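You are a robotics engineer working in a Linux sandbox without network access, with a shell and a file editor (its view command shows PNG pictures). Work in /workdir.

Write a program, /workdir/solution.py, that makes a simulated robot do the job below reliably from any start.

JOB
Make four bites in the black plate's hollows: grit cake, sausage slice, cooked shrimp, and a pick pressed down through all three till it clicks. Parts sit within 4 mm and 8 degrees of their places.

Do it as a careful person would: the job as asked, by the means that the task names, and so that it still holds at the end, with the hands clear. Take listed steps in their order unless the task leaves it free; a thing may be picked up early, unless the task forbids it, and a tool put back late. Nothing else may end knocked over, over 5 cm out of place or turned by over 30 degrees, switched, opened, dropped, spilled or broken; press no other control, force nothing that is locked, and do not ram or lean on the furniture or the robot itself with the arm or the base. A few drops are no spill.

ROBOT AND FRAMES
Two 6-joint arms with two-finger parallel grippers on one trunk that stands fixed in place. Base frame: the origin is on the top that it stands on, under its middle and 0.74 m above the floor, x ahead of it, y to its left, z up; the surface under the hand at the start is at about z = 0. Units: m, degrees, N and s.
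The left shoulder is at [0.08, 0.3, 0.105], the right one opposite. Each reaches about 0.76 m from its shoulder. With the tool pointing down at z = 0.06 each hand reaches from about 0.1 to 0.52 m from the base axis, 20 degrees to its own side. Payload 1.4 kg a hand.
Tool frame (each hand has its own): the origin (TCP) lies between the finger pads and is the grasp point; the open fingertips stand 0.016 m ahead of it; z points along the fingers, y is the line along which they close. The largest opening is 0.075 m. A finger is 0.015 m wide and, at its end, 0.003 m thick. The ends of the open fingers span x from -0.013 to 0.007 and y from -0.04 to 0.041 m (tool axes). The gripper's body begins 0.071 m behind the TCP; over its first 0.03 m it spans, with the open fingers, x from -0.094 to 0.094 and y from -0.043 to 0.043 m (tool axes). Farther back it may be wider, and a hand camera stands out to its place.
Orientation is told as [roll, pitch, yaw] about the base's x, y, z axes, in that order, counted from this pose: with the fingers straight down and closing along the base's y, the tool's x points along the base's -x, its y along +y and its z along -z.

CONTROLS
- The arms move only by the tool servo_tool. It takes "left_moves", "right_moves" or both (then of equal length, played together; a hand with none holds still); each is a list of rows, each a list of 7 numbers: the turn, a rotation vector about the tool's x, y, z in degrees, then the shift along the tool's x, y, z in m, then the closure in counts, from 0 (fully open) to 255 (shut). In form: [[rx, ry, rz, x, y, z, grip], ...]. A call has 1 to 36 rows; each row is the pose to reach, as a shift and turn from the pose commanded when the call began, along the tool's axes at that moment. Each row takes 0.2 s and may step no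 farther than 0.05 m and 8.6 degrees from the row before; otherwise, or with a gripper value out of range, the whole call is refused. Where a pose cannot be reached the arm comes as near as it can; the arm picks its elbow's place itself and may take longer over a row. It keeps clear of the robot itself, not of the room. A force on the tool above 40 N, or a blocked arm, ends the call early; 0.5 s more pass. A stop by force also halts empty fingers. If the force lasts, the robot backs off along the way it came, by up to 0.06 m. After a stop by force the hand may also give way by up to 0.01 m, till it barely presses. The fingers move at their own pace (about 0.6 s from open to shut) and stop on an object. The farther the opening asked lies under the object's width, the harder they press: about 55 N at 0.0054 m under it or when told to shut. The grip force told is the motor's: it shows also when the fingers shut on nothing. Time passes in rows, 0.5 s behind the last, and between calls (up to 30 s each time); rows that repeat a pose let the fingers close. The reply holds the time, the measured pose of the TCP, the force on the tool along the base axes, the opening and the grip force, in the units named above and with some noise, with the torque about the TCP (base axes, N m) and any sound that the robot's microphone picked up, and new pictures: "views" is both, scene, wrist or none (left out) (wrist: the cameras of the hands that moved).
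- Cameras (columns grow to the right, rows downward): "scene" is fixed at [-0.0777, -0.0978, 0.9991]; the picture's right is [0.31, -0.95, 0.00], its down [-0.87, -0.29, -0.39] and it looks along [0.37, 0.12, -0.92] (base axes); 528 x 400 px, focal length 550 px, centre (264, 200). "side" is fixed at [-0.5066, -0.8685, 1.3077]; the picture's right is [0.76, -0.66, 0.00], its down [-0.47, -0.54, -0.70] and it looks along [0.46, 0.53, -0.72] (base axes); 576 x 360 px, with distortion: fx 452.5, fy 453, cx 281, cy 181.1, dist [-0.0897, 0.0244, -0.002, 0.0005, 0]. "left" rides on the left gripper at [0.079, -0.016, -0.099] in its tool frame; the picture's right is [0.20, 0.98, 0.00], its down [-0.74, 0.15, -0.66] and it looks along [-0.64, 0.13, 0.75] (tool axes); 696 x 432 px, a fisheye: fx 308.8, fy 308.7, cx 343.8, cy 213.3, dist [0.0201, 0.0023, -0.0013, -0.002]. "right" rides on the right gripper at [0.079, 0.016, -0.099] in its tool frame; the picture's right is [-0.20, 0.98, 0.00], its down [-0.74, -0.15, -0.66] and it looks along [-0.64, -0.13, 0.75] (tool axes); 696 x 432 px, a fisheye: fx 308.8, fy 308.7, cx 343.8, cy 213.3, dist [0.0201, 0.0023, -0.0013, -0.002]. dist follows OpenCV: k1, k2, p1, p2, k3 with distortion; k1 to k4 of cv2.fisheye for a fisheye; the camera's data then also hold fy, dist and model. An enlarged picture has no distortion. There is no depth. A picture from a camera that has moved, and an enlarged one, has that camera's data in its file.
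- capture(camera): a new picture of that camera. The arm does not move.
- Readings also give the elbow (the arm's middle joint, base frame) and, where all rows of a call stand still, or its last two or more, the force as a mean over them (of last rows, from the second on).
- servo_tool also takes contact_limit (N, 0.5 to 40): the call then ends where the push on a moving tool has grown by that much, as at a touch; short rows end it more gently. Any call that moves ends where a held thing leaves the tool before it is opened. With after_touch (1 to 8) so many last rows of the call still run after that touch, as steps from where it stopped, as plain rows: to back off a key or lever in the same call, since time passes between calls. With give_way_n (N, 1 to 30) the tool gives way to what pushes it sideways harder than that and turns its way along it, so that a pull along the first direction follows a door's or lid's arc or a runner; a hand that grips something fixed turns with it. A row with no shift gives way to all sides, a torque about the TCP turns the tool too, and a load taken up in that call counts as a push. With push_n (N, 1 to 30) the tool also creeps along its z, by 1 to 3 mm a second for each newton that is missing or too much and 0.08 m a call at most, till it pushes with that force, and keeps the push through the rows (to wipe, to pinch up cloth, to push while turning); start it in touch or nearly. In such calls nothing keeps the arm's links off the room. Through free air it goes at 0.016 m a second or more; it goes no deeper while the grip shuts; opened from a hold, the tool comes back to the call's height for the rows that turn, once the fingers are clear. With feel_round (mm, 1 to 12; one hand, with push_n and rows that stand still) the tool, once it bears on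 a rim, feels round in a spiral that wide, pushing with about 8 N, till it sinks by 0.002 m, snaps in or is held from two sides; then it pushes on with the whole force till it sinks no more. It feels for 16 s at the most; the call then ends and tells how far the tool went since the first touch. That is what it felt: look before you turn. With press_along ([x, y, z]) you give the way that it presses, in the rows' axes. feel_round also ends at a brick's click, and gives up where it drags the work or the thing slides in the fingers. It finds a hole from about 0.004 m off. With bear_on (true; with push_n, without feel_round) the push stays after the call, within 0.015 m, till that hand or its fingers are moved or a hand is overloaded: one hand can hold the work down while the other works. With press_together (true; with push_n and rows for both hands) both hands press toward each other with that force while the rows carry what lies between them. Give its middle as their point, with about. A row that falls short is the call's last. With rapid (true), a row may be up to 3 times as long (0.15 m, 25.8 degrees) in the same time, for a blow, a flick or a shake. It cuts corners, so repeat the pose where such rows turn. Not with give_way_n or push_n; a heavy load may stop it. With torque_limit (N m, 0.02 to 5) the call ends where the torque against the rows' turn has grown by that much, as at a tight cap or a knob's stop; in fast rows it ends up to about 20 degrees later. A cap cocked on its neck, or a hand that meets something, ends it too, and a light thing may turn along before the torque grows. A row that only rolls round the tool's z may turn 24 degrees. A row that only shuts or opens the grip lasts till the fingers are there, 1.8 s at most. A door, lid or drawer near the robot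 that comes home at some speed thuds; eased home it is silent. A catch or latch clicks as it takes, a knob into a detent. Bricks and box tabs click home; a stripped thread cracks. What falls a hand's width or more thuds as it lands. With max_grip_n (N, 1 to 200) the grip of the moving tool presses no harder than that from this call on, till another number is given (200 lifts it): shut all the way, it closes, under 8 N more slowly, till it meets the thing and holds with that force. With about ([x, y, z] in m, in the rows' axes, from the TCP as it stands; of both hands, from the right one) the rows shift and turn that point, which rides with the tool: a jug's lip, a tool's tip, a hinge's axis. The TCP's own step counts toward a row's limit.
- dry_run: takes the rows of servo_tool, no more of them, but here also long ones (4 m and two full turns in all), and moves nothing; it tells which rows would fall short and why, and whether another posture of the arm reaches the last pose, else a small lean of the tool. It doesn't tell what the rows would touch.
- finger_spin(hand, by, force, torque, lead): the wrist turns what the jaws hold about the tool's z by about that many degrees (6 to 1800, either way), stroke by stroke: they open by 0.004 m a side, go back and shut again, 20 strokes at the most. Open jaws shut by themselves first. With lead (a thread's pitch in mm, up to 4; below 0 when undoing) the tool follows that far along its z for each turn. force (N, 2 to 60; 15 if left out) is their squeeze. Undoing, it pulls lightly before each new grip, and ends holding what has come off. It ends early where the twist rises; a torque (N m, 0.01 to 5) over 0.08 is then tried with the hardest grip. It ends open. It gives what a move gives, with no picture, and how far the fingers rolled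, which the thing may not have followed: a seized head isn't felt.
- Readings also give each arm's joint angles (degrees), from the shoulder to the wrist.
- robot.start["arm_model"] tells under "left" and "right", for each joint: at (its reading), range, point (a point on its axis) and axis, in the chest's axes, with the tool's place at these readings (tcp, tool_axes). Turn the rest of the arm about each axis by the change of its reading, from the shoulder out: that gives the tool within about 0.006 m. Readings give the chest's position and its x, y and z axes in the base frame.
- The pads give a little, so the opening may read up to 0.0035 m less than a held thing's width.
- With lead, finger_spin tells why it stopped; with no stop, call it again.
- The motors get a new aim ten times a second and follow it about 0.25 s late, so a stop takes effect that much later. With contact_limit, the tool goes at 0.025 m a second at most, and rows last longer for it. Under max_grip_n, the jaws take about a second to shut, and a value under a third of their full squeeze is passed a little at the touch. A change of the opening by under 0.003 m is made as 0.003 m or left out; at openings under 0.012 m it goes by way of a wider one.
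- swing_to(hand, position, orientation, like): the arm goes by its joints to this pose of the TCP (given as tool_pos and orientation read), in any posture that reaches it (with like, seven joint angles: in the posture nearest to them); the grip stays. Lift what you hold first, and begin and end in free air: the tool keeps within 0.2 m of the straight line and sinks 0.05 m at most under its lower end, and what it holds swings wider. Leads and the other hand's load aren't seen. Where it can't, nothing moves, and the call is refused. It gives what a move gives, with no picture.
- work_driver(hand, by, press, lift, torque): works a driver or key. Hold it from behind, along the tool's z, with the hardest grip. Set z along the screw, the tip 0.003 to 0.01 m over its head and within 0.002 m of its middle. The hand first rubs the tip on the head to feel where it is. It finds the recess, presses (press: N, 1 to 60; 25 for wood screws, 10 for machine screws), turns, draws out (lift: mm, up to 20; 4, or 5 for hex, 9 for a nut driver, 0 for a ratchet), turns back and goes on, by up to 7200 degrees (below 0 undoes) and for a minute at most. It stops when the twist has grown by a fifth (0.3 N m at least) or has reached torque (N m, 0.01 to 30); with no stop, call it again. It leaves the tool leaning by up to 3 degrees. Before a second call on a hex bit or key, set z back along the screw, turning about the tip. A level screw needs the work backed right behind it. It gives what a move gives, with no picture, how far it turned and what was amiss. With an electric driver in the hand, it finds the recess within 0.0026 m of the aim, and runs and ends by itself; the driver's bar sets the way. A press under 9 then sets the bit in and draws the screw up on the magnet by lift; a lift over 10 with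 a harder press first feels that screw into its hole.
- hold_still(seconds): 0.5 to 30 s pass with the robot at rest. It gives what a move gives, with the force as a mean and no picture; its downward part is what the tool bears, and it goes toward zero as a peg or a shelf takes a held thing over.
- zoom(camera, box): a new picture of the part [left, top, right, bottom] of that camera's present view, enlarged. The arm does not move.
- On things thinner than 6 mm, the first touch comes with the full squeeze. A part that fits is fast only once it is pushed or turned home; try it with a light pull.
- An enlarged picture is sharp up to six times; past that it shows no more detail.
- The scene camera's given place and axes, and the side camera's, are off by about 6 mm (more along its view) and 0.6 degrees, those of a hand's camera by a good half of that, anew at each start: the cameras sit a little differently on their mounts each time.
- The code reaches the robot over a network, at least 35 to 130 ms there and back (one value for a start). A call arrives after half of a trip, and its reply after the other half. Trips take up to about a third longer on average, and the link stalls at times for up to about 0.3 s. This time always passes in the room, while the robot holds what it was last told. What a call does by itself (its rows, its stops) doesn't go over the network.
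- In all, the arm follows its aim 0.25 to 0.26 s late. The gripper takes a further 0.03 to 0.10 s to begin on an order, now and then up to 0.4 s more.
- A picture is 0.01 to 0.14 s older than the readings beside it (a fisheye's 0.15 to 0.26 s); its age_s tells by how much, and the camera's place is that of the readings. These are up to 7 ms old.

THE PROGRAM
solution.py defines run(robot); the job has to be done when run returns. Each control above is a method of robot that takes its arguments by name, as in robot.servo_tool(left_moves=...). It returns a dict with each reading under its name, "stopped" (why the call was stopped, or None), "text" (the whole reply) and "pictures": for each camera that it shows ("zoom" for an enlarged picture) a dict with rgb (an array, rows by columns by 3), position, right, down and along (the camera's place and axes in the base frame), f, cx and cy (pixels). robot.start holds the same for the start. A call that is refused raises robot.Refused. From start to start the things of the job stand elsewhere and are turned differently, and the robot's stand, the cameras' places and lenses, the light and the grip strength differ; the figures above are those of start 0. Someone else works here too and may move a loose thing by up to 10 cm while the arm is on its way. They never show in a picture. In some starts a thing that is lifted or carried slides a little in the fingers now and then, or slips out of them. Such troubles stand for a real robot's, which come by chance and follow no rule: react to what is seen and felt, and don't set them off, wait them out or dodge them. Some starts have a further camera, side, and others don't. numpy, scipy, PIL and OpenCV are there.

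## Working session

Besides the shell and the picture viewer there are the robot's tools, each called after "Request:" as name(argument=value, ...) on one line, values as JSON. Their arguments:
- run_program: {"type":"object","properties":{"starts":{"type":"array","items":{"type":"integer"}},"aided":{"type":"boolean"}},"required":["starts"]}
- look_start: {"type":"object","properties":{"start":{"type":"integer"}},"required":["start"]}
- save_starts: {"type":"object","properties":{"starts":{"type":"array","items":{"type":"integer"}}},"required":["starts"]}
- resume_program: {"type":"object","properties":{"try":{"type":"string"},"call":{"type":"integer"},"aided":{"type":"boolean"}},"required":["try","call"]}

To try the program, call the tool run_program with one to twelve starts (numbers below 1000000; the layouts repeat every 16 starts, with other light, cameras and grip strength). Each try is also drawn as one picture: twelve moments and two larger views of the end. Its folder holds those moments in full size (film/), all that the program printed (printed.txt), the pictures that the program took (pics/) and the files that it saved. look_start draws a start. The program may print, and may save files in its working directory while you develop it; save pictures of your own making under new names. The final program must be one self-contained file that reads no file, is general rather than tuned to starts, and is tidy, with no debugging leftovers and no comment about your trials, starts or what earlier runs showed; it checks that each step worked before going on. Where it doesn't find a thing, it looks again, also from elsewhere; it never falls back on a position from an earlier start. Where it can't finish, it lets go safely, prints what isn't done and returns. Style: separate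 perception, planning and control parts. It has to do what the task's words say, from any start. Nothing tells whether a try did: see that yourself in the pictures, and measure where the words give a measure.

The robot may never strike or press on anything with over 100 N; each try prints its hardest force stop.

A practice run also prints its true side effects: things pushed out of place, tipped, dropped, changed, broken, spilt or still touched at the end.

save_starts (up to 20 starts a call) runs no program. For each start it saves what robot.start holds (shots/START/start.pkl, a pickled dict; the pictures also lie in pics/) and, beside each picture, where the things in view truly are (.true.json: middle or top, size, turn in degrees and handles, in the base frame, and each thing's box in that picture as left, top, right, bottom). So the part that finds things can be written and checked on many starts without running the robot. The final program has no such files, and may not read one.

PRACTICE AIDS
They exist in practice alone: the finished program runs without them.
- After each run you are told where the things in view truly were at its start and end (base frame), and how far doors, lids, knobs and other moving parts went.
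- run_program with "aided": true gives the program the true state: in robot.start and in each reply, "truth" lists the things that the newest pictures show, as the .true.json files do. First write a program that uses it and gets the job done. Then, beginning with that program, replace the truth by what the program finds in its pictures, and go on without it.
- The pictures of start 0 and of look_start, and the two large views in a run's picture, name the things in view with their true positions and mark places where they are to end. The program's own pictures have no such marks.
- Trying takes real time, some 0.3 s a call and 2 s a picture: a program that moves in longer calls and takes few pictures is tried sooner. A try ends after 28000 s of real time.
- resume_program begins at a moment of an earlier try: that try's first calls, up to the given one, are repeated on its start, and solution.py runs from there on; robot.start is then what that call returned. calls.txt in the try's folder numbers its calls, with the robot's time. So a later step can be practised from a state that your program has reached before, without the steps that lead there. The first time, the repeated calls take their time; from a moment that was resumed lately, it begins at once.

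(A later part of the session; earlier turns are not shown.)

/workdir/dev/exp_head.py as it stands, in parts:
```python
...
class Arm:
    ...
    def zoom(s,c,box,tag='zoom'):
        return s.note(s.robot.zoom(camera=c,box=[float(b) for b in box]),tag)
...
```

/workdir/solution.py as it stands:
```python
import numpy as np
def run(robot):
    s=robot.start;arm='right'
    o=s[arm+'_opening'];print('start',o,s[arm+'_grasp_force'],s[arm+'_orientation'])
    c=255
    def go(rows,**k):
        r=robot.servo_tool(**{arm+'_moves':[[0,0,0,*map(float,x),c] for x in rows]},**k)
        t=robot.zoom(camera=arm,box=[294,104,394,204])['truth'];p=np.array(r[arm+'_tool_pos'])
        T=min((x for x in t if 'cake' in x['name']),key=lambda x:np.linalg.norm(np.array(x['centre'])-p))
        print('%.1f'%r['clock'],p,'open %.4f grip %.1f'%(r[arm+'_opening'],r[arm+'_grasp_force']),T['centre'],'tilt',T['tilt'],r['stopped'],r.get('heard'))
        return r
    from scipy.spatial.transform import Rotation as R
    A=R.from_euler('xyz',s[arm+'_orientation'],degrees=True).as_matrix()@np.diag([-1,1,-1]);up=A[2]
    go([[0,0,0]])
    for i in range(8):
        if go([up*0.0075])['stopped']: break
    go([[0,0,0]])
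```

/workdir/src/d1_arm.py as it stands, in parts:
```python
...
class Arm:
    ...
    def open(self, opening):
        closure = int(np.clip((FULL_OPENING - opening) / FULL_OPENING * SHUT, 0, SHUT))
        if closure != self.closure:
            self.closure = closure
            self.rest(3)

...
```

```bash
cd /workdir && cat > tmp/grips.py <<'EOF'
import sys,re,glob
import numpy as np
for run in sorted(glob.glob(f'/workdir/runs/{sys.argv[1]}*')):
    out={};kind=None;last=None
    for l in open(run+'/trace.txt'):
        if 'MOVE' in l: kind=l.split()[3][:4]
        if ' shut ' in l and kind!='pick': last=out.setdefault(kind,[]);last.append('%.0f/%.1f'%(float(l.split()[3])*1e3,float(l.split()[4])))
        if 'left the tool' in l: last[-1]+='!!'
    print(run.split('_')[-1],*['%s: %s'%(k,' '.join(v)) for k,v in out.items()],sep=' | ')
EOF
python tmp/grips.py 032; python tmp/grips.py 030
```

```text
start10 | grit: 47/2.8 47/3.0 45/3.6 46/3.7 | saus: 38/4.3 | shri: 40/1.8!! 35/5.7!! 39/2.6 37/3.9 38/4.1 39/3.0 39/3.2
start11 | grit: 44/3.9 47/2.5 47/2.3 45/3.6 | saus: 40/5.5 40/4.7 39/4.6 | shri: 38/3.5 38/3.8
start13 | grit: 46/2.6 47/2.6 45/3.7 44/3.7 | saus: 39/6.6 38/5.7 39/3.4 40/2.4 40/4.5 39/4.8 | shri: 39/3.0 39/3.6 37/5.7 35/6.4 36/2.5 39/2.7 39/2.9
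start14 | grit: 44/3.5 45/3.2 47/2.7 45/3.7 | saus: 40/3.1 40/4.9 41/3.0 39/2.4 | shri: 39/4.9 39/4.5 39/3.2 39/2.3
start15 | grit: 47/2.8 43/5.5 45/3.2 46/4.3 | saus: 40/2.8 39/5.6 0/8.8 39/1.9 40/2.7 41/1.6 38/5.5 | shri: 40/2.4 39/2.0 39/1.8 39/4.5
start2 | grit: 45/4.6 45/5.1 44/5.3 44/5.0 | saus: 40/3.0 40/2.9 40/1.5 40/3.1 38/6.0 | shri: 39/3.7 40/2.0 39/4.0 39/2.0
start3 | grit: 45/3.8 47/2.9 46/2.3
start5 | grit: 45/3.8 45/3.5 45/3.1 41/2.4 44/3.2 44/2.0!! 44/3.6 47/2.1!! 45/3.0
start6 | grit: 47/2.4 46/3.4 46/2.8 45/4.1 | saus: 40/3.9 39/5.9 40/5.5 39/4.0 | shri: 40/1.9 38/4.5 38/3.5 38/4.4 40/1.5
start7 | grit: 44/5.8 47/2.6 47/2.9 44/5.3 | saus: 38/5.4 38/3.5 39/4.8 40/4.1 | shri: 39/3.8 39/4.0 39/3.2 40/1.8 39/3.5
start8 | grit: 45/4.6 46/4.1 44/5.5 45/3.8 | saus: 40/5.3 41/1.9 39/3.3 40/2.2 | shri: 39/3.3 39/2.6 39/3.8 39/2.1 38/3.6
start9 | grit: 47/3.1 48/2.9 47/2.8 47/3.4 | saus: 40/4.2 38/3.5 40/2.5 40/3.9 | shri: 39/2.4 40/2.5 40/2.3 39/3.1 39/4.2 39/4.1
start2 | grit: 45/4.5 45/5.3 45/4.3 42/6.6 | saus: 39/3.0 39/6.8 40/1.9 40/3.8 40/3.0 | shri: 39/3.9 39/2.3 32/4.6 39/1.5!! 39/3.2!! 39/2.5
start3 | grit: 47/2.7 46/2.5 47/2.8 47/2.3 46/3.2 | saus: 40/5.4 | shri: 39/4.0 38/3.6
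start5 | grit: 45/3.4 45/2.6 45/2.3 44/3.6 | saus: 39/4.7 39/5.0 40/4.2 39/6.7
start6 | grit: 45/3.6 45/3.3 46/3.7 45/3.2 | saus: 41/2.5 38/4.8 39/5.3 41/2.0!! 40/4.3 | shri: 39/3.2!! 40/1.5 39/3.5 40/1.8 39/2.3 36/5.8 18/3.2
start7 | grit: 45/3.9 44/6.3 45/5.4 46/3.8 | saus: 39/3.6 | shri: 39/4.3
start8 | grit: 48/2.5 47/3.1 44/4.7 45/4.1 | saus: 38/4.8 40/4.6 | shri: 39/2.7
```

```bash
cd /workdir && grep -n "MOVE\| shut " runs/032_start14/trace.txt | cut -c1-80 | sed -n 1,16p; cat > tmp/slide_exp.py <<'EOF'
import numpy as np
def run(robot):
    s=robot.start;arm=min(('left','right'),key=lambda a:s[a+'_tool_pos'][2])
    o=s[arm+'_opening'];print('start',arm,o,s[arm+'_grasp_force'])
    C=lambda o:int(round((0.075-o)/0.075*255))
    def go(n,c,**k):
        r=robot.servo_tool(**{arm+'_moves':[[0,0,0,0,0,0,c]]*n},**k)
        go.o=r[arm+'_opening'];go.p=np.array(r[arm+'_tool_pos'])
        return '%.1f/%.1f%s'%(go.o*1e3,r[arm+'_grasp_force'],'!' if r['stopped'] else '')
    for rep in range(6):
        go(3,C(o+0.02));a=[go(6,255,max_grip_n=2),go(1,255)]
        for F in (3,4,5):
            a+=['|%d'%F,go(1,255,max_grip_n=F),go(1,255)]
        print(*a)
    pinch=0.044 if o>0.043 else 0.038
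    for rep in range(5):
        go(3,C(o+0.02));a=[go(6,255,max_grip_n=1.5),go(1,255)];p=go.p
        a+=['|',go(1,C(pinch),max_grip_n=7 if rep%2 else 200),go(1,C(pinch)),go(1,C(pinch))]
        print('pos',*a,np.round((go.p-p)*1e3,1))
    go(3,C(o+0.02));robot.zoom(camera=arm,box=[194,4,494,304])
EOF
cp tmp/slide_exp.py solution.py
```

```text
21:69 91 MOVE grit cake left [0.473 0.263 -0.000] -> 1 cost 0.0 lean 7
25:79 112   shut 0.0442 3.5 N
34:93 133 MOVE grit cake left [0.291 0.296 0.000] -> 0 cost 0.0 lean 7
38:102 147   shut 0.0448 3.2 N
47:114 163 MOVE grit cake left [0.074 0.136 -0.000] -> 2 cost 0.0 lean 7
51:123 177   shut 0.0472 2.7 N
60:134 192 MOVE grit cake right [0.202 0.106 -0.000] -> 3 cost 0.0 lean 7
64:146 218   shut 0.0451 3.7 N
73:160 238 MOVE sausage slice left [0.396 0.325 -0.000] -> 0 cost 0.0 lean 7
77:171 260   shut 0.0396 3.1 N
87:182 274 MOVE shrimp left [0.474 0.075 0.004] -> 0 cost 0.2 lean 15
91:193 292   shut 0.0386 4.9 N
101:204 307 MOVE pick left [0.254 -0.160 0.005] -> 0 cost 0.1 lean 22
105:213 322   shut 0.0127 34.9 N
123:237 363 MOVE sausage slice left [0.569 0.270 -0.000] -> 1 cost 0.6 lean 22
127:247 379   shut 0.0395 4.9 N
```

Request:
resume_program(try="runs/032_start5", call=174)

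```text
start 5: the program ran to its end; ended at 328 s after 86 calls; force stops 0; side effects: none; picture: runs/037_start5/film.png
truly, at the start (base frame, m): long stoneware plate middle [0.312, 0.075, 0.006], turned -94.0 degrees; grit cake middle [0.478, 0.521, 0.01], turned 174.0 degrees; sausage slice middle [0.158, 0.228, 0.005], turned -21.0 degrees; cooked shrimp middle [0.438, 0.217, 0.011], turned -80.0 degrees; grit cake middle [0.301, 0.412, 0.01], turned 65.0 degrees; sausage slice middle [0.486, 0.404, 0.005], turned 121.0 degrees; cooked shrimp middle [0.438, 0.14, 0.011], turned 10.0 degrees; grit cake middle [0.398, 0.388, 0.01], turned -44.0 degrees; sausage slice middle [0.202, -0.014, 0.005], turned 130.0 degrees; cooked shrimp middle [0.437, 0.063, 0.011], turned 125.0 degrees; grit cake middle [0.192, 0.356, 0.01], turned 161.0 degrees; sausage slice middle [0.543, -0.212, 0.005], turned -157.0 degrees; cooked shrimp middle [0.436, -0.016, 0.011], turned -160.0 degrees; bamboo pick middle [0.331, -0.147, 0.044], turned -106.0 degrees; bamboo pick middle [0.375, -0.16, 0.044], turned -106.0 degrees; bamboo pick middle [0.419, -0.173, 0.044], turned -106.0 degrees
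truly, at the end (base frame, m): long stoneware plate middle [0.312, 0.075, 0.006], turned -94.0 degrees; grit cake middle [0.478, 0.521, 0.01], turned 174.0 degrees; sausage slice middle [0.158, 0.228, 0.005], turned -21.0 degrees; cooked shrimp middle [0.438, 0.217, 0.011], turned -80.0 degrees; grit cake middle [0.309, 0.037, 0.017], turned 5.0 degrees; sausage slice middle [0.486, 0.404, 0.005], turned 121.0 degrees; cooked shrimp middle [0.438, 0.14, 0.011], turned 10.0 degrees; grit cake middle [0.305, -0.042, 0.017], turned -139.0 degrees; sausage slice middle [0.202, -0.014, 0.005], turned 130.0 degrees; cooked shrimp middle [0.437, 0.063, 0.011], turned 125.0 degrees; grit cake middle [0.19, 0.354, 0.01], turned 164.0 degrees; sausage slice middle [0.543, -0.212, 0.005], turned -157.0 degrees; cooked shrimp middle [0.436, -0.016, 0.011], turned -160.0 degrees; bamboo pick middle [0.331, -0.147, 0.044], turned -106.0 degrees; bamboo pick middle [0.375, -0.16, 0.044], turned -106.0 degrees; bamboo pick middle [0.419, -0.173, 0.044], turned -106.0 degrees
start left 0.0452 2.7
45.6/2.3 45.6/2.9 |3 45.6/2.5 45.6/3.1 |4 41.7/6.5 41.7/5.9 |5 41.7/6.3 41.7/6.3
44.9/2.6 45.2/2.7 |3 45.2/2.7 45.2/2.5 |4 45.2/2.4 45.2/2.3 |5 41.3/9.4 41.0/7.2
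44.9/2.5 44.9/2.6 |3 44.9/2.5 44.9/3.0 |4 44.9/2.6 44.9/2.5 |5 42.1/16.3 40.6/7.6
47.2/1.8 47.2/1.1 |3 42.9/4.5 42.9/3.9 |4 42.9/4.3 42.9/4.2 |5 42.9/4.7 42.9/3.6
44.1/3.0 44.1/2.4 |3 44.1/2.9 44.1/3.4 |4 44.1/3.2 44.1/3.1 |5 44.1/3.5 44.1/2.9
46.4/0.9 46.4/1.4 |3 42.1/5.0 42.1/4.7 |4 42.1/5.2 42.1/5.1 |5 42.1/5.3 42.1/4.4
pos 45.2/2.7 45.2/1.9 | 44.9/3.6! 44.9/2.3 44.9/2.4 [-0.2 -0.4  0.2]
pos 47.2/1.4 47.2/1.4 | 44.5/3.4! 44.5/2.7 44.5/3.3 [-0.1 -0.1  0.2]
pos 45.6/1.6 45.6/1.6 | 44.5/3.8! 44.5/3.4! 44.1/2.8 [ 0.  -0.1  0.1]
pos 45.2/2.7 45.2/2.5 | 44.5/3.4! 44.5/2.9 44.5/3.0 [ 0.  -0.1  0. ]
pos 43.3/4.1 43.3/3.6 | 43.3/3.8 43.3/4.1 43.3/3.7 [0. 0. 0.]
```

```bash
cd /workdir && cat > tmp/slide_exp.py <<'EOF'
import numpy as np
def run(robot):
    s=robot.start;arm=min(('left','right'),key=lambda a:s[a+'_tool_pos'][2])
    o=s[arm+'_opening'];print('start',arm,o,s[arm+'_grasp_force'])
    C=lambda o:int(round((0.075-o)/0.075*255))
    def go(cs,**k):
        r=robot.servo_tool(**{arm+'_moves':[[0,0,0,0,0,0,C(c)] for c in cs]},**k)
        go.o=r[arm+'_opening'];go.p=np.array(r[arm+'_tool_pos'])
        return '%.1f/%.1f%s'%(go.o*1e3,r[arm+'_grasp_force'],'!' if r['stopped'] else '')
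    pinch=0.0435 if o>0.043 else 0.038
    for lim in (5,7,200):
        for cs in ([0],[0],[0.0105,0.007,0.0035,0],[0.0105,0.007,0.0035,0]):
            go([pinch+0.02]*2);p=go.p
            print(lim,len(cs),go(pinch+np.array(cs),max_grip_n=lim),*[go([pinch]) for _ in range(4)],np.round((go.p-p)*1e3,1))
    print(go([pinch+0.02]*2),go([pinch+0.012]),go([pinch+0.012]));robot.zoom(camera=arm,box=[194,4,494,304])
EOF
cp tmp/slide_exp.py solution.py
```

```text
(no output)
```

Request:
resume_program(try="runs/032_start5", call=174)

```text
start 5: the program ran to its end; ended at 304 s after 76 calls; force stops 0; side effects: bite cake3 broken; picture: runs/038_start5/film.png
truly, at the start (base frame, m): long stoneware plate middle [0.312, 0.075, 0.006], turned -94.0 degrees; grit cake middle [0.478, 0.521, 0.01], turned 174.0 degrees; sausage slice middle [0.158, 0.228, 0.005], turned -21.0 degrees; cooked shrimp middle [0.438, 0.217, 0.011], turned -80.0 degrees; grit cake middle [0.301, 0.412, 0.01], turned 65.0 degrees; sausage slice middle [0.486, 0.404, 0.005], turned 121.0 degrees; cooked shrimp middle [0.438, 0.14, 0.011], turned 10.0 degrees; grit cake middle [0.398, 0.388, 0.01], turned -44.0 degrees; sausage slice middle [0.202, -0.014, 0.005], turned 130.0 degrees; cooked shrimp middle [0.437, 0.063, 0.011], turned 125.0 degrees; grit cake middle [0.192, 0.356, 0.01], turned 161.0 degrees; sausage slice middle [0.543, -0.212, 0.005], turned -157.0 degrees; cooked shrimp middle [0.436, -0.016, 0.011], turned -160.0 degrees; bamboo pick middle [0.331, -0.147, 0.044], turned -106.0 degrees; bamboo pick middle [0.375, -0.16, 0.044], turned -106.0 degrees; bamboo pick middle [0.419, -0.173, 0.044], turned -106.0 degrees
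truly, at the end (base frame, m): long stoneware plate middle [0.312, 0.075, 0.006], turned -94.0 degrees; grit cake middle [0.478, 0.521, 0.01], turned 174.0 degrees; sausage slice middle [0.158, 0.228, 0.005], turned -21.0 degrees; cooked shrimp middle [0.438, 0.217, 0.011], turned -80.0 degrees; grit cake middle [0.309, 0.037, 0.017], turned 5.0 degrees; sausage slice middle [0.486, 0.404, 0.005], turned 121.0 degrees; cooked shrimp middle [0.438, 0.14, 0.011], turned 10.0 degrees; grit cake middle [0.305, -0.042, 0.017], turned -139.0 degrees; sausage slice middle [0.202, -0.014, 0.005], turned 130.0 degrees; cooked shrimp middle [0.437, 0.063, 0.011], turned 125.0 degrees; grit cake middle [0.19, 0.355, 0.01], turned 164.0 degrees; sausage slice middle [0.543, -0.212, 0.005], turned -157.0 degrees; cooked shrimp middle [0.436, -0.016, 0.011], turned -160.0 degrees; bamboo pick middle [0.331, -0.147, 0.044], turned -106.0 degrees; bamboo pick middle [0.375, -0.16, 0.044], turned -106.0 degrees; bamboo pick middle [0.419, -0.173, 0.044], turned -106.0 degrees
start left 0.0452 2.7
5 1 44.9/4.7 44.5/2.9 44.5/3.4 44.5/4.0 44.5/3.0 [ 0.1 -0.2 -0.1]
5 1 44.9/5.1 43.3/1.5! 43.3/1.3 43.3/1.4 43.3/1.4 [-0.3 -0.7 -0.2]
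5 4 42.9/1.4 42.9/1.3 42.9/1.9 42.9/1.4 42.9/1.6 [0.  0.  0.1]
5 4 42.9/3.7 42.5/1.7 42.5/1.8 42.5/1.9 42.5/1.2 [0.  0.1 0. ]
7 1 42.9/1.5! 42.9/1.7 42.9/2.0 42.9/1.1 42.9/1.0 [ 0.  -0.2  0. ]
7 1 42.9/1.6 42.9/1.1 42.9/1.2 42.9/0.9 42.9/1.5 [0.  0.1 0.1]
7 4 42.5/1.5 42.5/1.9 42.5/0.9 42.5/1.8 42.5/1.4 [-0.1 -0.1  0. ]
7 4 42.5/1.7 42.5/1.4 42.5/1.2 42.5/1.5 42.5/1.0 [0. 0. 0.]
200 1 41.7/5.2! 44.1/1.5 44.1/0.5 44.1/0.5 44.1/0.7 [ 0.  -0.1  0.2]
200 1 42.5/1.8! 42.1/0.8 42.1/1.5 42.1/2.0 42.1/1.5 [0. 0. 0.]
200 4 43.7/0.8! 43.7/1.3 43.7/0.7 43.7/0.8 43.7/0.4 [-0.1 -0.1  0. ]
200 4 43.7/0.9! 43.3/1.4 43.3/0.6 43.3/0.7 43.3/0.9 [0. 0. 0.]
63.6/0.0 55.4/0.1 55.4/0.1
```

Request:
resume_program(try="runs/032_start14", call=171)

```text
start 14: the program ran to its end; ended at 339 s after 76 calls; force stops 0; side effects: none; picture: runs/039_start14/film.png
truly, at the start (base frame, m): long stoneware plate middle [0.333, 0.044, 0.006], turned -89.0 degrees; grit cake middle [0.072, 0.133, 0.01], turned 27.0 degrees; sausage slice middle [0.564, 0.268, 0.005], turned -180.0 degrees; cooked shrimp middle [0.472, 0.151, 0.011], turned -81.0 degrees; grit cake middle [0.47, 0.261, 0.01], turned 6.0 degrees; sausage slice middle [0.392, 0.323, 0.005], turned -116.0 degrees; cooked shrimp middle [0.472, 0.073, 0.011], turned 9.0 degrees; grit cake middle [0.2, 0.104, 0.01], turned 173.0 degrees; sausage slice middle [0.057, -0.119, 0.005], turned 37.0 degrees; cooked shrimp middle [0.47, -0.004, 0.011], turned 124.0 degrees; grit cake middle [0.288, 0.294, 0.01], turned -16.0 degrees; sausage slice middle [0.37, -0.352, 0.005], turned 8.0 degrees; cooked shrimp middle [0.467, -0.082, 0.011], turned -161.0 degrees; bamboo pick middle [0.252, -0.161, 0.044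], turned -98.0 degrees; bamboo pick middle [0.298, -0.168, 0.044], turned -98.0 degrees; bamboo pick middle [0.343, -0.175, 0.044], turned -98.0 degrees
truly, at the end (base frame, m): long stoneware plate middle [0.333, 0.044, 0.006], turned -89.0 degrees; grit cake middle [0.333, 0.004, 0.017], turned 16.0 degrees; sausage slice middle [0.564, 0.268, 0.005], turned -180.0 degrees; cooked shrimp middle [0.472, 0.151, 0.011], turned -81.0 degrees; grit cake middle [0.333, 0.083, 0.017], turned -26.0 degrees; sausage slice middle [0.391, 0.325, 0.005], turned -114.0 degrees; cooked shrimp middle [0.472, 0.073, 0.011], turned 9.0 degrees; grit cake middle [0.334, -0.073, 0.017], turned 152.0 degrees; sausage slice middle [0.057, -0.119, 0.005], turned 37.0 degrees; cooked shrimp middle [0.47, -0.004, 0.011], turned 124.0 degrees; grit cake middle [0.331, 0.16, 0.017], turned -46.0 degrees; sausage slice middle [0.37, -0.352, 0.005], turned 8.0 degrees; cooked shrimp middle [0.467, -0.082, 0.011], turned -161.0 degrees; bamboo pick middle [0.252, -0.161, 0.044], turned -98.0 degrees; bamboo pick middle [0.298, -0.168, 0.044], turned -98.0 degrees; bamboo pick middle [0.343, -0.175, 0.044], turned -98.0 degrees
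start left 0.0396 2.9
5 1 38.5/15.4 37.4/10.0! 37.4/9.5 37.4/10.2 37.4/10.2 [ 0.1 -3.2  0.2]
5 1 38.5/14.9 37.4/10.1! 37.4/9.8 37.4/9.8 37.4/10.0 [ 0.1  0.1 -0.1]
5 4 39.1/4.2 39.1/3.8 39.1/4.5 39.1/3.8 39.1/4.1 [ 0.  -0.1  0. ]
5 4 37.3/10.4! 37.3/10.8 37.3/10.3 37.3/10.5 37.3/10.9 [0. 0. 0.]
7 1 38.2/7.5 38.2/7.0 38.2/7.2 38.2/6.8 38.2/7.3 [ 0.  -0.1  0. ]
7 1 38.6/5.1 38.6/5.4 38.6/5.8 38.6/5.0 38.6/5.1 [ 0.  -0.2  0. ]
7 4 38.9/15.3 38.3/0.1! 38.3/0.1 38.3/0.1 38.3/0.0 [ 0.  -0.2  0. ]
7 4 39.4/0.1 39.4/0.1 39.4/0.1 39.4/0.1 39.4/0.1 [ 0.  -0.1  0. ]
200 1 38.3/0.0 38.3/0.0 38.3/0.1 38.3/0.1 38.3/0.1 [0. 0. 0.]
200 1 38.3/0.1 38.3/0.1 38.3/0.1 38.3/0.0 38.3/0.0 [0.1 0.  0. ]
200 4 37.6/0.1 37.6/0.2 37.6/0.1 37.6/0.0 37.6/0.1 [0. 0. 0.]
200 4 38.2/0.0 38.2/0.1 38.2/0.1 38.2/0.0 38.2/0.0 [0. 0. 0.]
58.2/0.1 50.2/0.0 50.2/0.0
```

Request:
resume_program(try="runs/032_start14", call=193)

```text
start 14: the program ran to its end; ended at 373 s after 76 calls; force stops 0; side effects: bite shrimp1 broken; picture: runs/040_start14/film.png
truly, at the start (base frame, m): long stoneware plate middle [0.333, 0.044, 0.006], turned -89.0 degrees; grit cake middle [0.072, 0.133, 0.01], turned 27.0 degrees; sausage slice middle [0.564, 0.268, 0.005], turned -180.0 degrees; cooked shrimp middle [0.472, 0.151, 0.011], turned -81.0 degrees; grit cake middle [0.47, 0.261, 0.01], turned 6.0 degrees; sausage slice middle [0.392, 0.323, 0.005], turned -116.0 degrees; cooked shrimp middle [0.472, 0.073, 0.011], turned 9.0 degrees; grit cake middle [0.2, 0.104, 0.01], turned 173.0 degrees; sausage slice middle [0.057, -0.119, 0.005], turned 37.0 degrees; cooked shrimp middle [0.47, -0.004, 0.011], turned 124.0 degrees; grit cake middle [0.288, 0.294, 0.01], turned -16.0 degrees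; sausage slice middle [0.37, -0.352, 0.005], turned 8.0 degrees; cooked shrimp middle [0.467, -0.082, 0.011], turned -161.0 degrees; bamboo pick middle [0.252, -0.161, 0.044], turned -98.0 degrees; bamboo pick middle [0.298, -0.168, 0.044], turned -98.0 degrees; bamboo pick middle [0.343, -0.175, 0.044], turned -98.0 degrees
truly, at the end (base frame, m): long stoneware plate middle [0.333, 0.044, 0.006], turned -89.0 degrees; grit cake middle [0.333, 0.004, 0.017], turned 16.0 degrees; sausage slice middle [0.564, 0.268, 0.005], turned -180.0 degrees; cooked shrimp middle [0.474, 0.153, 0.011], turned -81.0 degrees; grit cake middle [0.333, 0.083, 0.017], turned -26.0 degrees; sausage slice middle [0.331, 0.16, 0.032], turned -146.0 degrees; cooked shrimp middle [0.471, 0.071, 0.011], turned 7.0 degrees; grit cake middle [0.334, -0.073, 0.017], turned 152.0 degrees; sausage slice middle [0.057, -0.119, 0.005], turned 37.0 degrees; cooked shrimp middle [0.471, -0.002, 0.011], turned 124.0 degrees; grit cake middle [0.331, 0.16, 0.017], turned -46.0 degrees; sausage slice middle [0.37, -0.352, 0.005], turned 8.0 degrees; cooked shrimp middle [0.468, -0.08, 0.011], turned -161.0 degrees; bamboo pick middle [0.252, -0.161, 0.044], turned -98.0 degrees; bamboo pick middle [0.298, -0.168, 0.044], turned -98.0 degrees; bamboo pick middle [0.343, -0.175, 0.044], turned -98.0 degrees
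start left 0.0386 4.5
5 1 38.0/6.7 38.0/7.0! 38.0/6.8 38.0/6.6 38.0/6.6 [1.1 2.4 0.3]
5 1 37.4/0.1! 37.4/0.0 37.4/0.1 37.4/0.1 37.4/0.1 [ 0.1 -0.4  0.1]
5 4 38.5/0.0 38.5/0.0 38.5/0.0 38.5/0.0 38.5/0.0 [0.  0.1 0. ]
5 4 36.5/0.1 36.5/0.0 36.5/0.0 36.5/0.1 36.5/0.1 [-0.1 -0.1  0. ]
7 1 39.5/0.2 39.5/0.1 39.5/0.2 39.5/0.0 39.5/0.1 [0.  0.1 0. ]
7 1 39.5/0.1 39.5/0.1 39.5/0.0 39.5/0.0 39.5/0.2 [0.  0.1 0. ]
7 4 38.5/0.0 38.5/0.1 38.5/0.1 38.5/0.1 38.5/0.0 [0. 0. 0.]
7 4 36.7/0.0 36.7/0.1 36.7/0.2 36.7/0.1 36.7/0.1 [0. 0. 0.]
200 1 37.7/0.0 37.7/0.1 37.7/0.1 37.7/0.0 37.7/0.0 [0. 0. 0.]
200 1 37.7/0.1 37.7/0.1 37.7/0.0 37.7/0.1 37.7/0.2 [0. 0. 0.]
200 4 37.7/0.1 37.7/0.1 37.7/0.0 37.7/0.1 37.7/0.3 [0. 0. 0.]
200 4 37.7/0.0 37.7/0.1 37.7/0.0 37.7/0.0 37.7/0.1 [0. 0. 0.]
57.7/0.0 49.7/0.0 49.7/0.0
```

```bash
cd /workdir && grep -v "aim-read\|angles\|BARRED\|cand 1.00\|cand 0.99" runs/032_start13/trace.txt | awk '$1>=330 && $1<=520' | grep -v "measure pick\|plate d" | cut -c1-165 | head -80
```

```text
330 503   settle [0.2 -0.1 -1.5 0.1 0.2 -0.1] calls 2
334 508   measure saus [0.285 -0.079 0.027] d [-0.7 0.2 -0.0 0.0] sup 0.80 cand 0.00 vs true [0.3 -0.5 -0.0] tilt 0
334 508 PLACED sausage slice 1 [0.2 -0.8 27.0] 
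334 508 MOVE shrimp left [0.443 0.097 0.004] -> 1 cost 0.6 lean 15
338 512   measure shri [0.444 0.095 0.005] d [0.4 -2.0 0.4 -0.2] sup 0.84 cand 0.91 vs true [0.8 1.2 0.5] tilt 0 yaw 0
340 515   settle [-1.0 0.8 0.1 -0.0 0.2 -0.2] calls 1
342 519   settle [-0.3 0.3 0.6 -0.0 0.1 0.0] calls 2
344 523   shut 0.0386 3.6 N
346 525   held shri d(tool) [0.4 -0.5 -0.8 4.1 -0.1 14.8] sup 0.65 tilt 0.6 grip 3.8 vs true [0.1 -0.1 1.9] tilt 0 yaw -15
346 525 NOWAY the shrimp cannot be left as it is held
349 527   held shri d(tool) [-0.6 0.8 0.9 -3.9 0.6 -15.0] sup 0.61 tilt 1.3 grip 3.8 vs true [-0.0 0.9 0.5] tilt 1 yaw 0
351 532   settle [0.3 -0.3 1.5 -0.1 0.0 -0.1] calls 2
352 534   settle [0.5 0.5 0.7 0.1 -0.0 0.2] calls 1
356 538   measure shri [0.443 0.094 0.004] d [-0.8 -0.7 -0.4 0.1] sup 0.85 cand 0.00 vs true [1.4 0.4 0.2] tilt 0 yaw 0
356 538 MOVE shrimp left [0.443 0.094 0.004] -> 1 cost 1.1 lean 10
360 547   measure shri [0.443 0.096 0.005] d [0.3 1.8 0.6 0.4] sup 0.82 cand 0.00 vs true [-0.3 0.9 0.8] tilt 0 yaw 0
362 549   settle [-0.1 -0.4 1.0 -0.1 0.1 0.0] calls 1
363 551   settle [-0.5 0.0 0.5 0.1 0.0 -0.2] calls 1
365 555   shut 0.0367 5.7 N
367 557   held shri d(tool) [0.6 -0.5 -0.7 -0.3 0.3 1.4] sup 0.76 tilt 0.5 grip 5.8 vs true [-1.1 1.2 1.2] tilt 0 yaw -1
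371 567   held shri d(tool) [0.7 -0.1 -0.7 -0.1 0.2 0.0] sup 0.74 tilt 0.4 grip 5.8 vs true [-1.0 -0.4 0.9] tilt 1 yaw -0
371 567   measure saus [0.285 -0.079 0.025] d [0.3 -0.4 -0.1 0.0] sup 0.90 cand 0.00 vs true [0.7 -0.2 -0.1] tilt 0
374 574   settle [-0.2 -0.6 0.6 -0.1 -0.1 -0.1] calls 3
376 578   settle [-0.8 0.1 -2.3 0.2 0.6 -0.1] calls 2
380 583   measure shri [0.285 -0.083 0.037] d [-0.1 -4.0 -0.0 0.4] sup 0.80 cand 0.00 vs true [-1.0 -0.8 -0.0] tilt 0 yaw 0
380 583 LEFT LOOSE shrimp 1 [4.0 -0.4 37.0] 0.4
380 583 MOVE shrimp right [0.285 -0.083 0.037] -> 1 cost 0.2 lean 15
387 599   measure shri [0.287 -0.082 0.037] d [0.4 -0.2 -0.1 -0.2] sup 0.82 cand 0.00 vs true [-0.8 -0.4 -0.1] tilt 0 yaw 0
389 602   settle [0.5 -0.1 0.2 0.3 0.2 -0.1] calls 1
390 604   settle [-0.6 0.2 -0.0 0.1 -0.0 0.3] calls 1
392 608   shut 0.0347 6.4 N
394 610   held shri d(tool) [-0.1 0.2 0.1 0.4 0.6 1.1] sup 0.79 tilt 1.0 grip 6.9 vs true [-0.1 -0.8 -0.0] tilt 1 yaw -1
397 612   held shri d(tool) [0.1 -0.2 -0.1 0.1 0.2 -0.3] sup 0.72 tilt 0.8 grip 6.2 vs true [-0.4 -0.8 0.0] tilt 0 yaw -1
397 612   measure saus [0.286 -0.082 0.027] d [0.2 -4.1 -0.0 0.0] sup 0.82 cand 0.00 vs true [0.4 -0.3 -0.1] tilt 0
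397 612 LEFT LOOSE sausage slice 1 [4.3 -0.9 26.9] 
397 612 NOWAY the sausage slice of bite 2 has moved
400 614   held shri d(tool) [-0.0 -0.2 -0.0 0.1 0.0 -0.3] sup 0.73 tilt 0.6 grip 6.3 vs true [0.1 -0.3 0.5] tilt 1 yaw -0
401 616   settle [-0.3 0.4 1.2 0.3 -0.2 0.0] calls 1
402 618   settle [-0.1 -0.0 0.4 0.1 0.0 0.2] calls 1
406 622   measure shri [0.287 -0.082 0.037] d [0.4 0.3 -0.1 2.1] sup 0.53 cand 0.00 vs true [-0.7 0.2 0.0] tilt 0 yaw 2
406 622 MOVE shrimp left [0.287 -0.082 0.037] -> [0.151 0.030 0.000] cost 1.2 lean 15
412 637   measure shri [0.287 -0.083 0.036] d [0.1 -0.5 -0.1 1.1] sup 0.66 cand 0.00 vs true [-0.1 0.2 -0.1] tilt 0 yaw 3
415 642   settle [0.4 -0.2 -0.5 0.1 0.1 -0.1] calls 2
419 650   settle [-0.5 0.3 0.8 0.1 0.1 -0.2] calls 4
421 654   shut 0.0359 2.5 N
423 656   held shri d(tool) [-0.4 0.3 -0.8 0.7 0.9 2.4] sup 0.76 tilt 0.8 grip 2.2 vs true [0.0 -0.4 0.6] tilt 0 yaw 1
426 659   held shri d(tool) [-0.1 0.0 -0.1 0.0 0.1 0.7] sup 0.65 tilt 0.4 grip 2.5 vs true [0.7 0.2 1.2] tilt 1 yaw 0
428 663   settle [0.4 -0.3 -0.1 -0.3 0.0 0.2] calls 2
429 665   settle [0.1 0.2 -0.3 -0.1 0.2 -0.0] calls 1
433 670   measure shri [0.153 0.028 -0.004] d [2.2 -1.7 -3.6 1.1] sup 0.66 cand 0.00 vs true [2.7 2.5 -2.9] tilt 0 yaw 1
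433 670 MOVE sausage slice left [0.286 -0.082 0.026] -> 1 cost 0.4 lean 15
437 674   measure saus [0.286 -0.083 0.027] d [0.1 0.3 0.0 -0.0] sup 0.85 cand 0.82 vs true [0.1 -0.2 -0.0] tilt 0
439 677   settle [0.6 -0.5 -0.9 0.1 -0.1 0.0] calls 1
440 679   settle [0.1 -0.4 0.7 -0.1 0.2 -0.1] calls 1
442 682   shut 0.0390 4.8 N
444 684   held saus d(tool) [0.1 0.1 0.1 -0.0 -0.0 0.0] sup 0.87 tilt 0.1 grip 4.8 vs true [-0.6 -0.4 -0.4] tilt 0
447 686   held saus d(tool) [0.0 0.1 0.1 -0.0 0.0 0.0] sup 0.89 tilt 0.5 grip 4.2 vs true [-0.9 -0.0 0.1] tilt 1
447 686   measure grit [0.287 -0.080 0.007] d [0.3 -0.4 -0.1 0.0] sup 0.83 cand 0.00 vs true [0.4 0.6 -0.0] tilt 0
449 690   settle [-0.3 0.1 0.2 0.0 -0.1 -0.2] calls 2
451 694   settle [0.0 0.3 0.9 0.1 -0.0 0.0] calls 2
455 698   measure saus [0.287 -0.079 0.027] d [0.1 -0.0 0.0 -0.0] sup 0.81 cand 0.00 vs true [-0.5 -0.5 0.0] tilt 0
455 698 PLACED sausage slice 1 [0.5 0.1 27.0] 
455 698 MOVE shrimp left [0.449 0.019 0.004] -> 1 cost 0.7 lean 15
459 702   measure shri [0.450 0.019 0.004] d [0.8 -0.8 -0.1 0.6] sup 0.84 cand 0.89 vs true [-0.7 0.1 -0.1] tilt 0 yaw 0
461 705   settle [-1.5 0.9 -1.5 0.0 0.2 0.1] calls 1
463 709   settle [-0.1 -0.2 -0.1 0.1 0.2 0.1] calls 2
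465 713   shut 0.0394 2.7 N
467 715   held shri d(tool) [-0.3 0.6 -0.5 0.0 0.8 0.1] sup 0.70 tilt 0.9 grip 2.2 vs true [-1.2 0.5 0.1] tilt 0 yaw 0
470 718   held shri d(tool) [-0.0 -0.1 0.5 -0.0 -0.3 -0.4] sup 0.73 tilt 0.3 grip 3.0 vs true [-1.0 0.8 -0.6] tilt 1 yaw 0
470 718   measure saus [0.287 -0.079 0.027] d [0.0 -0.2 -0.0 -0.0] sup 0.83 cand 0.00 vs true [-0.3 -0.5 -0.0] tilt 0
472 722   settle [-0.6 0.1 -0.2 0.3 -0.1 -0.1] calls 2
473 724   settle [-0.2 0.3 -2.1 0.0 0.2 0.0] calls 1
477 728   measure shri [0.286 -0.078 0.037] d [-0.5 -0.0 0.1 0.1] sup 0.84 cand 0.00 vs true [0.1 -0.3 0.1] tilt 0 yaw 0
477 728 PLACED shrimp 1 [-0.0 -0.5 37.1] 0.1
477 728 MOVE shrimp right [0.455 -0.059 0.004] -> 3 cost 1.2 lean 15
483 743   measure shri [0.455 -0.058 0.003] d [-0.2 1.0 -0.6 -1.1] sup 0.83 cand 0.89 vs true [0.0 -0.3 -0.6] tilt 0 yaw -0
487 750   settle [-0.3 0.2 0.8 0.2 -0.1 -0.2] calls 3
488 752   settle [-0.1 -0.5 0.8 -0.1 -0.2 0.0] calls 1
490 756   shut 0.0394 2.9 N
492 758   held shri d(tool) [-0.3 0.1 -0.2 -0.2 0.5 -0.9] sup 0.77 tilt 0.5 grip 3.0 vs true [0.8 -0.2 -0.4] tilt 0 yaw -0
```

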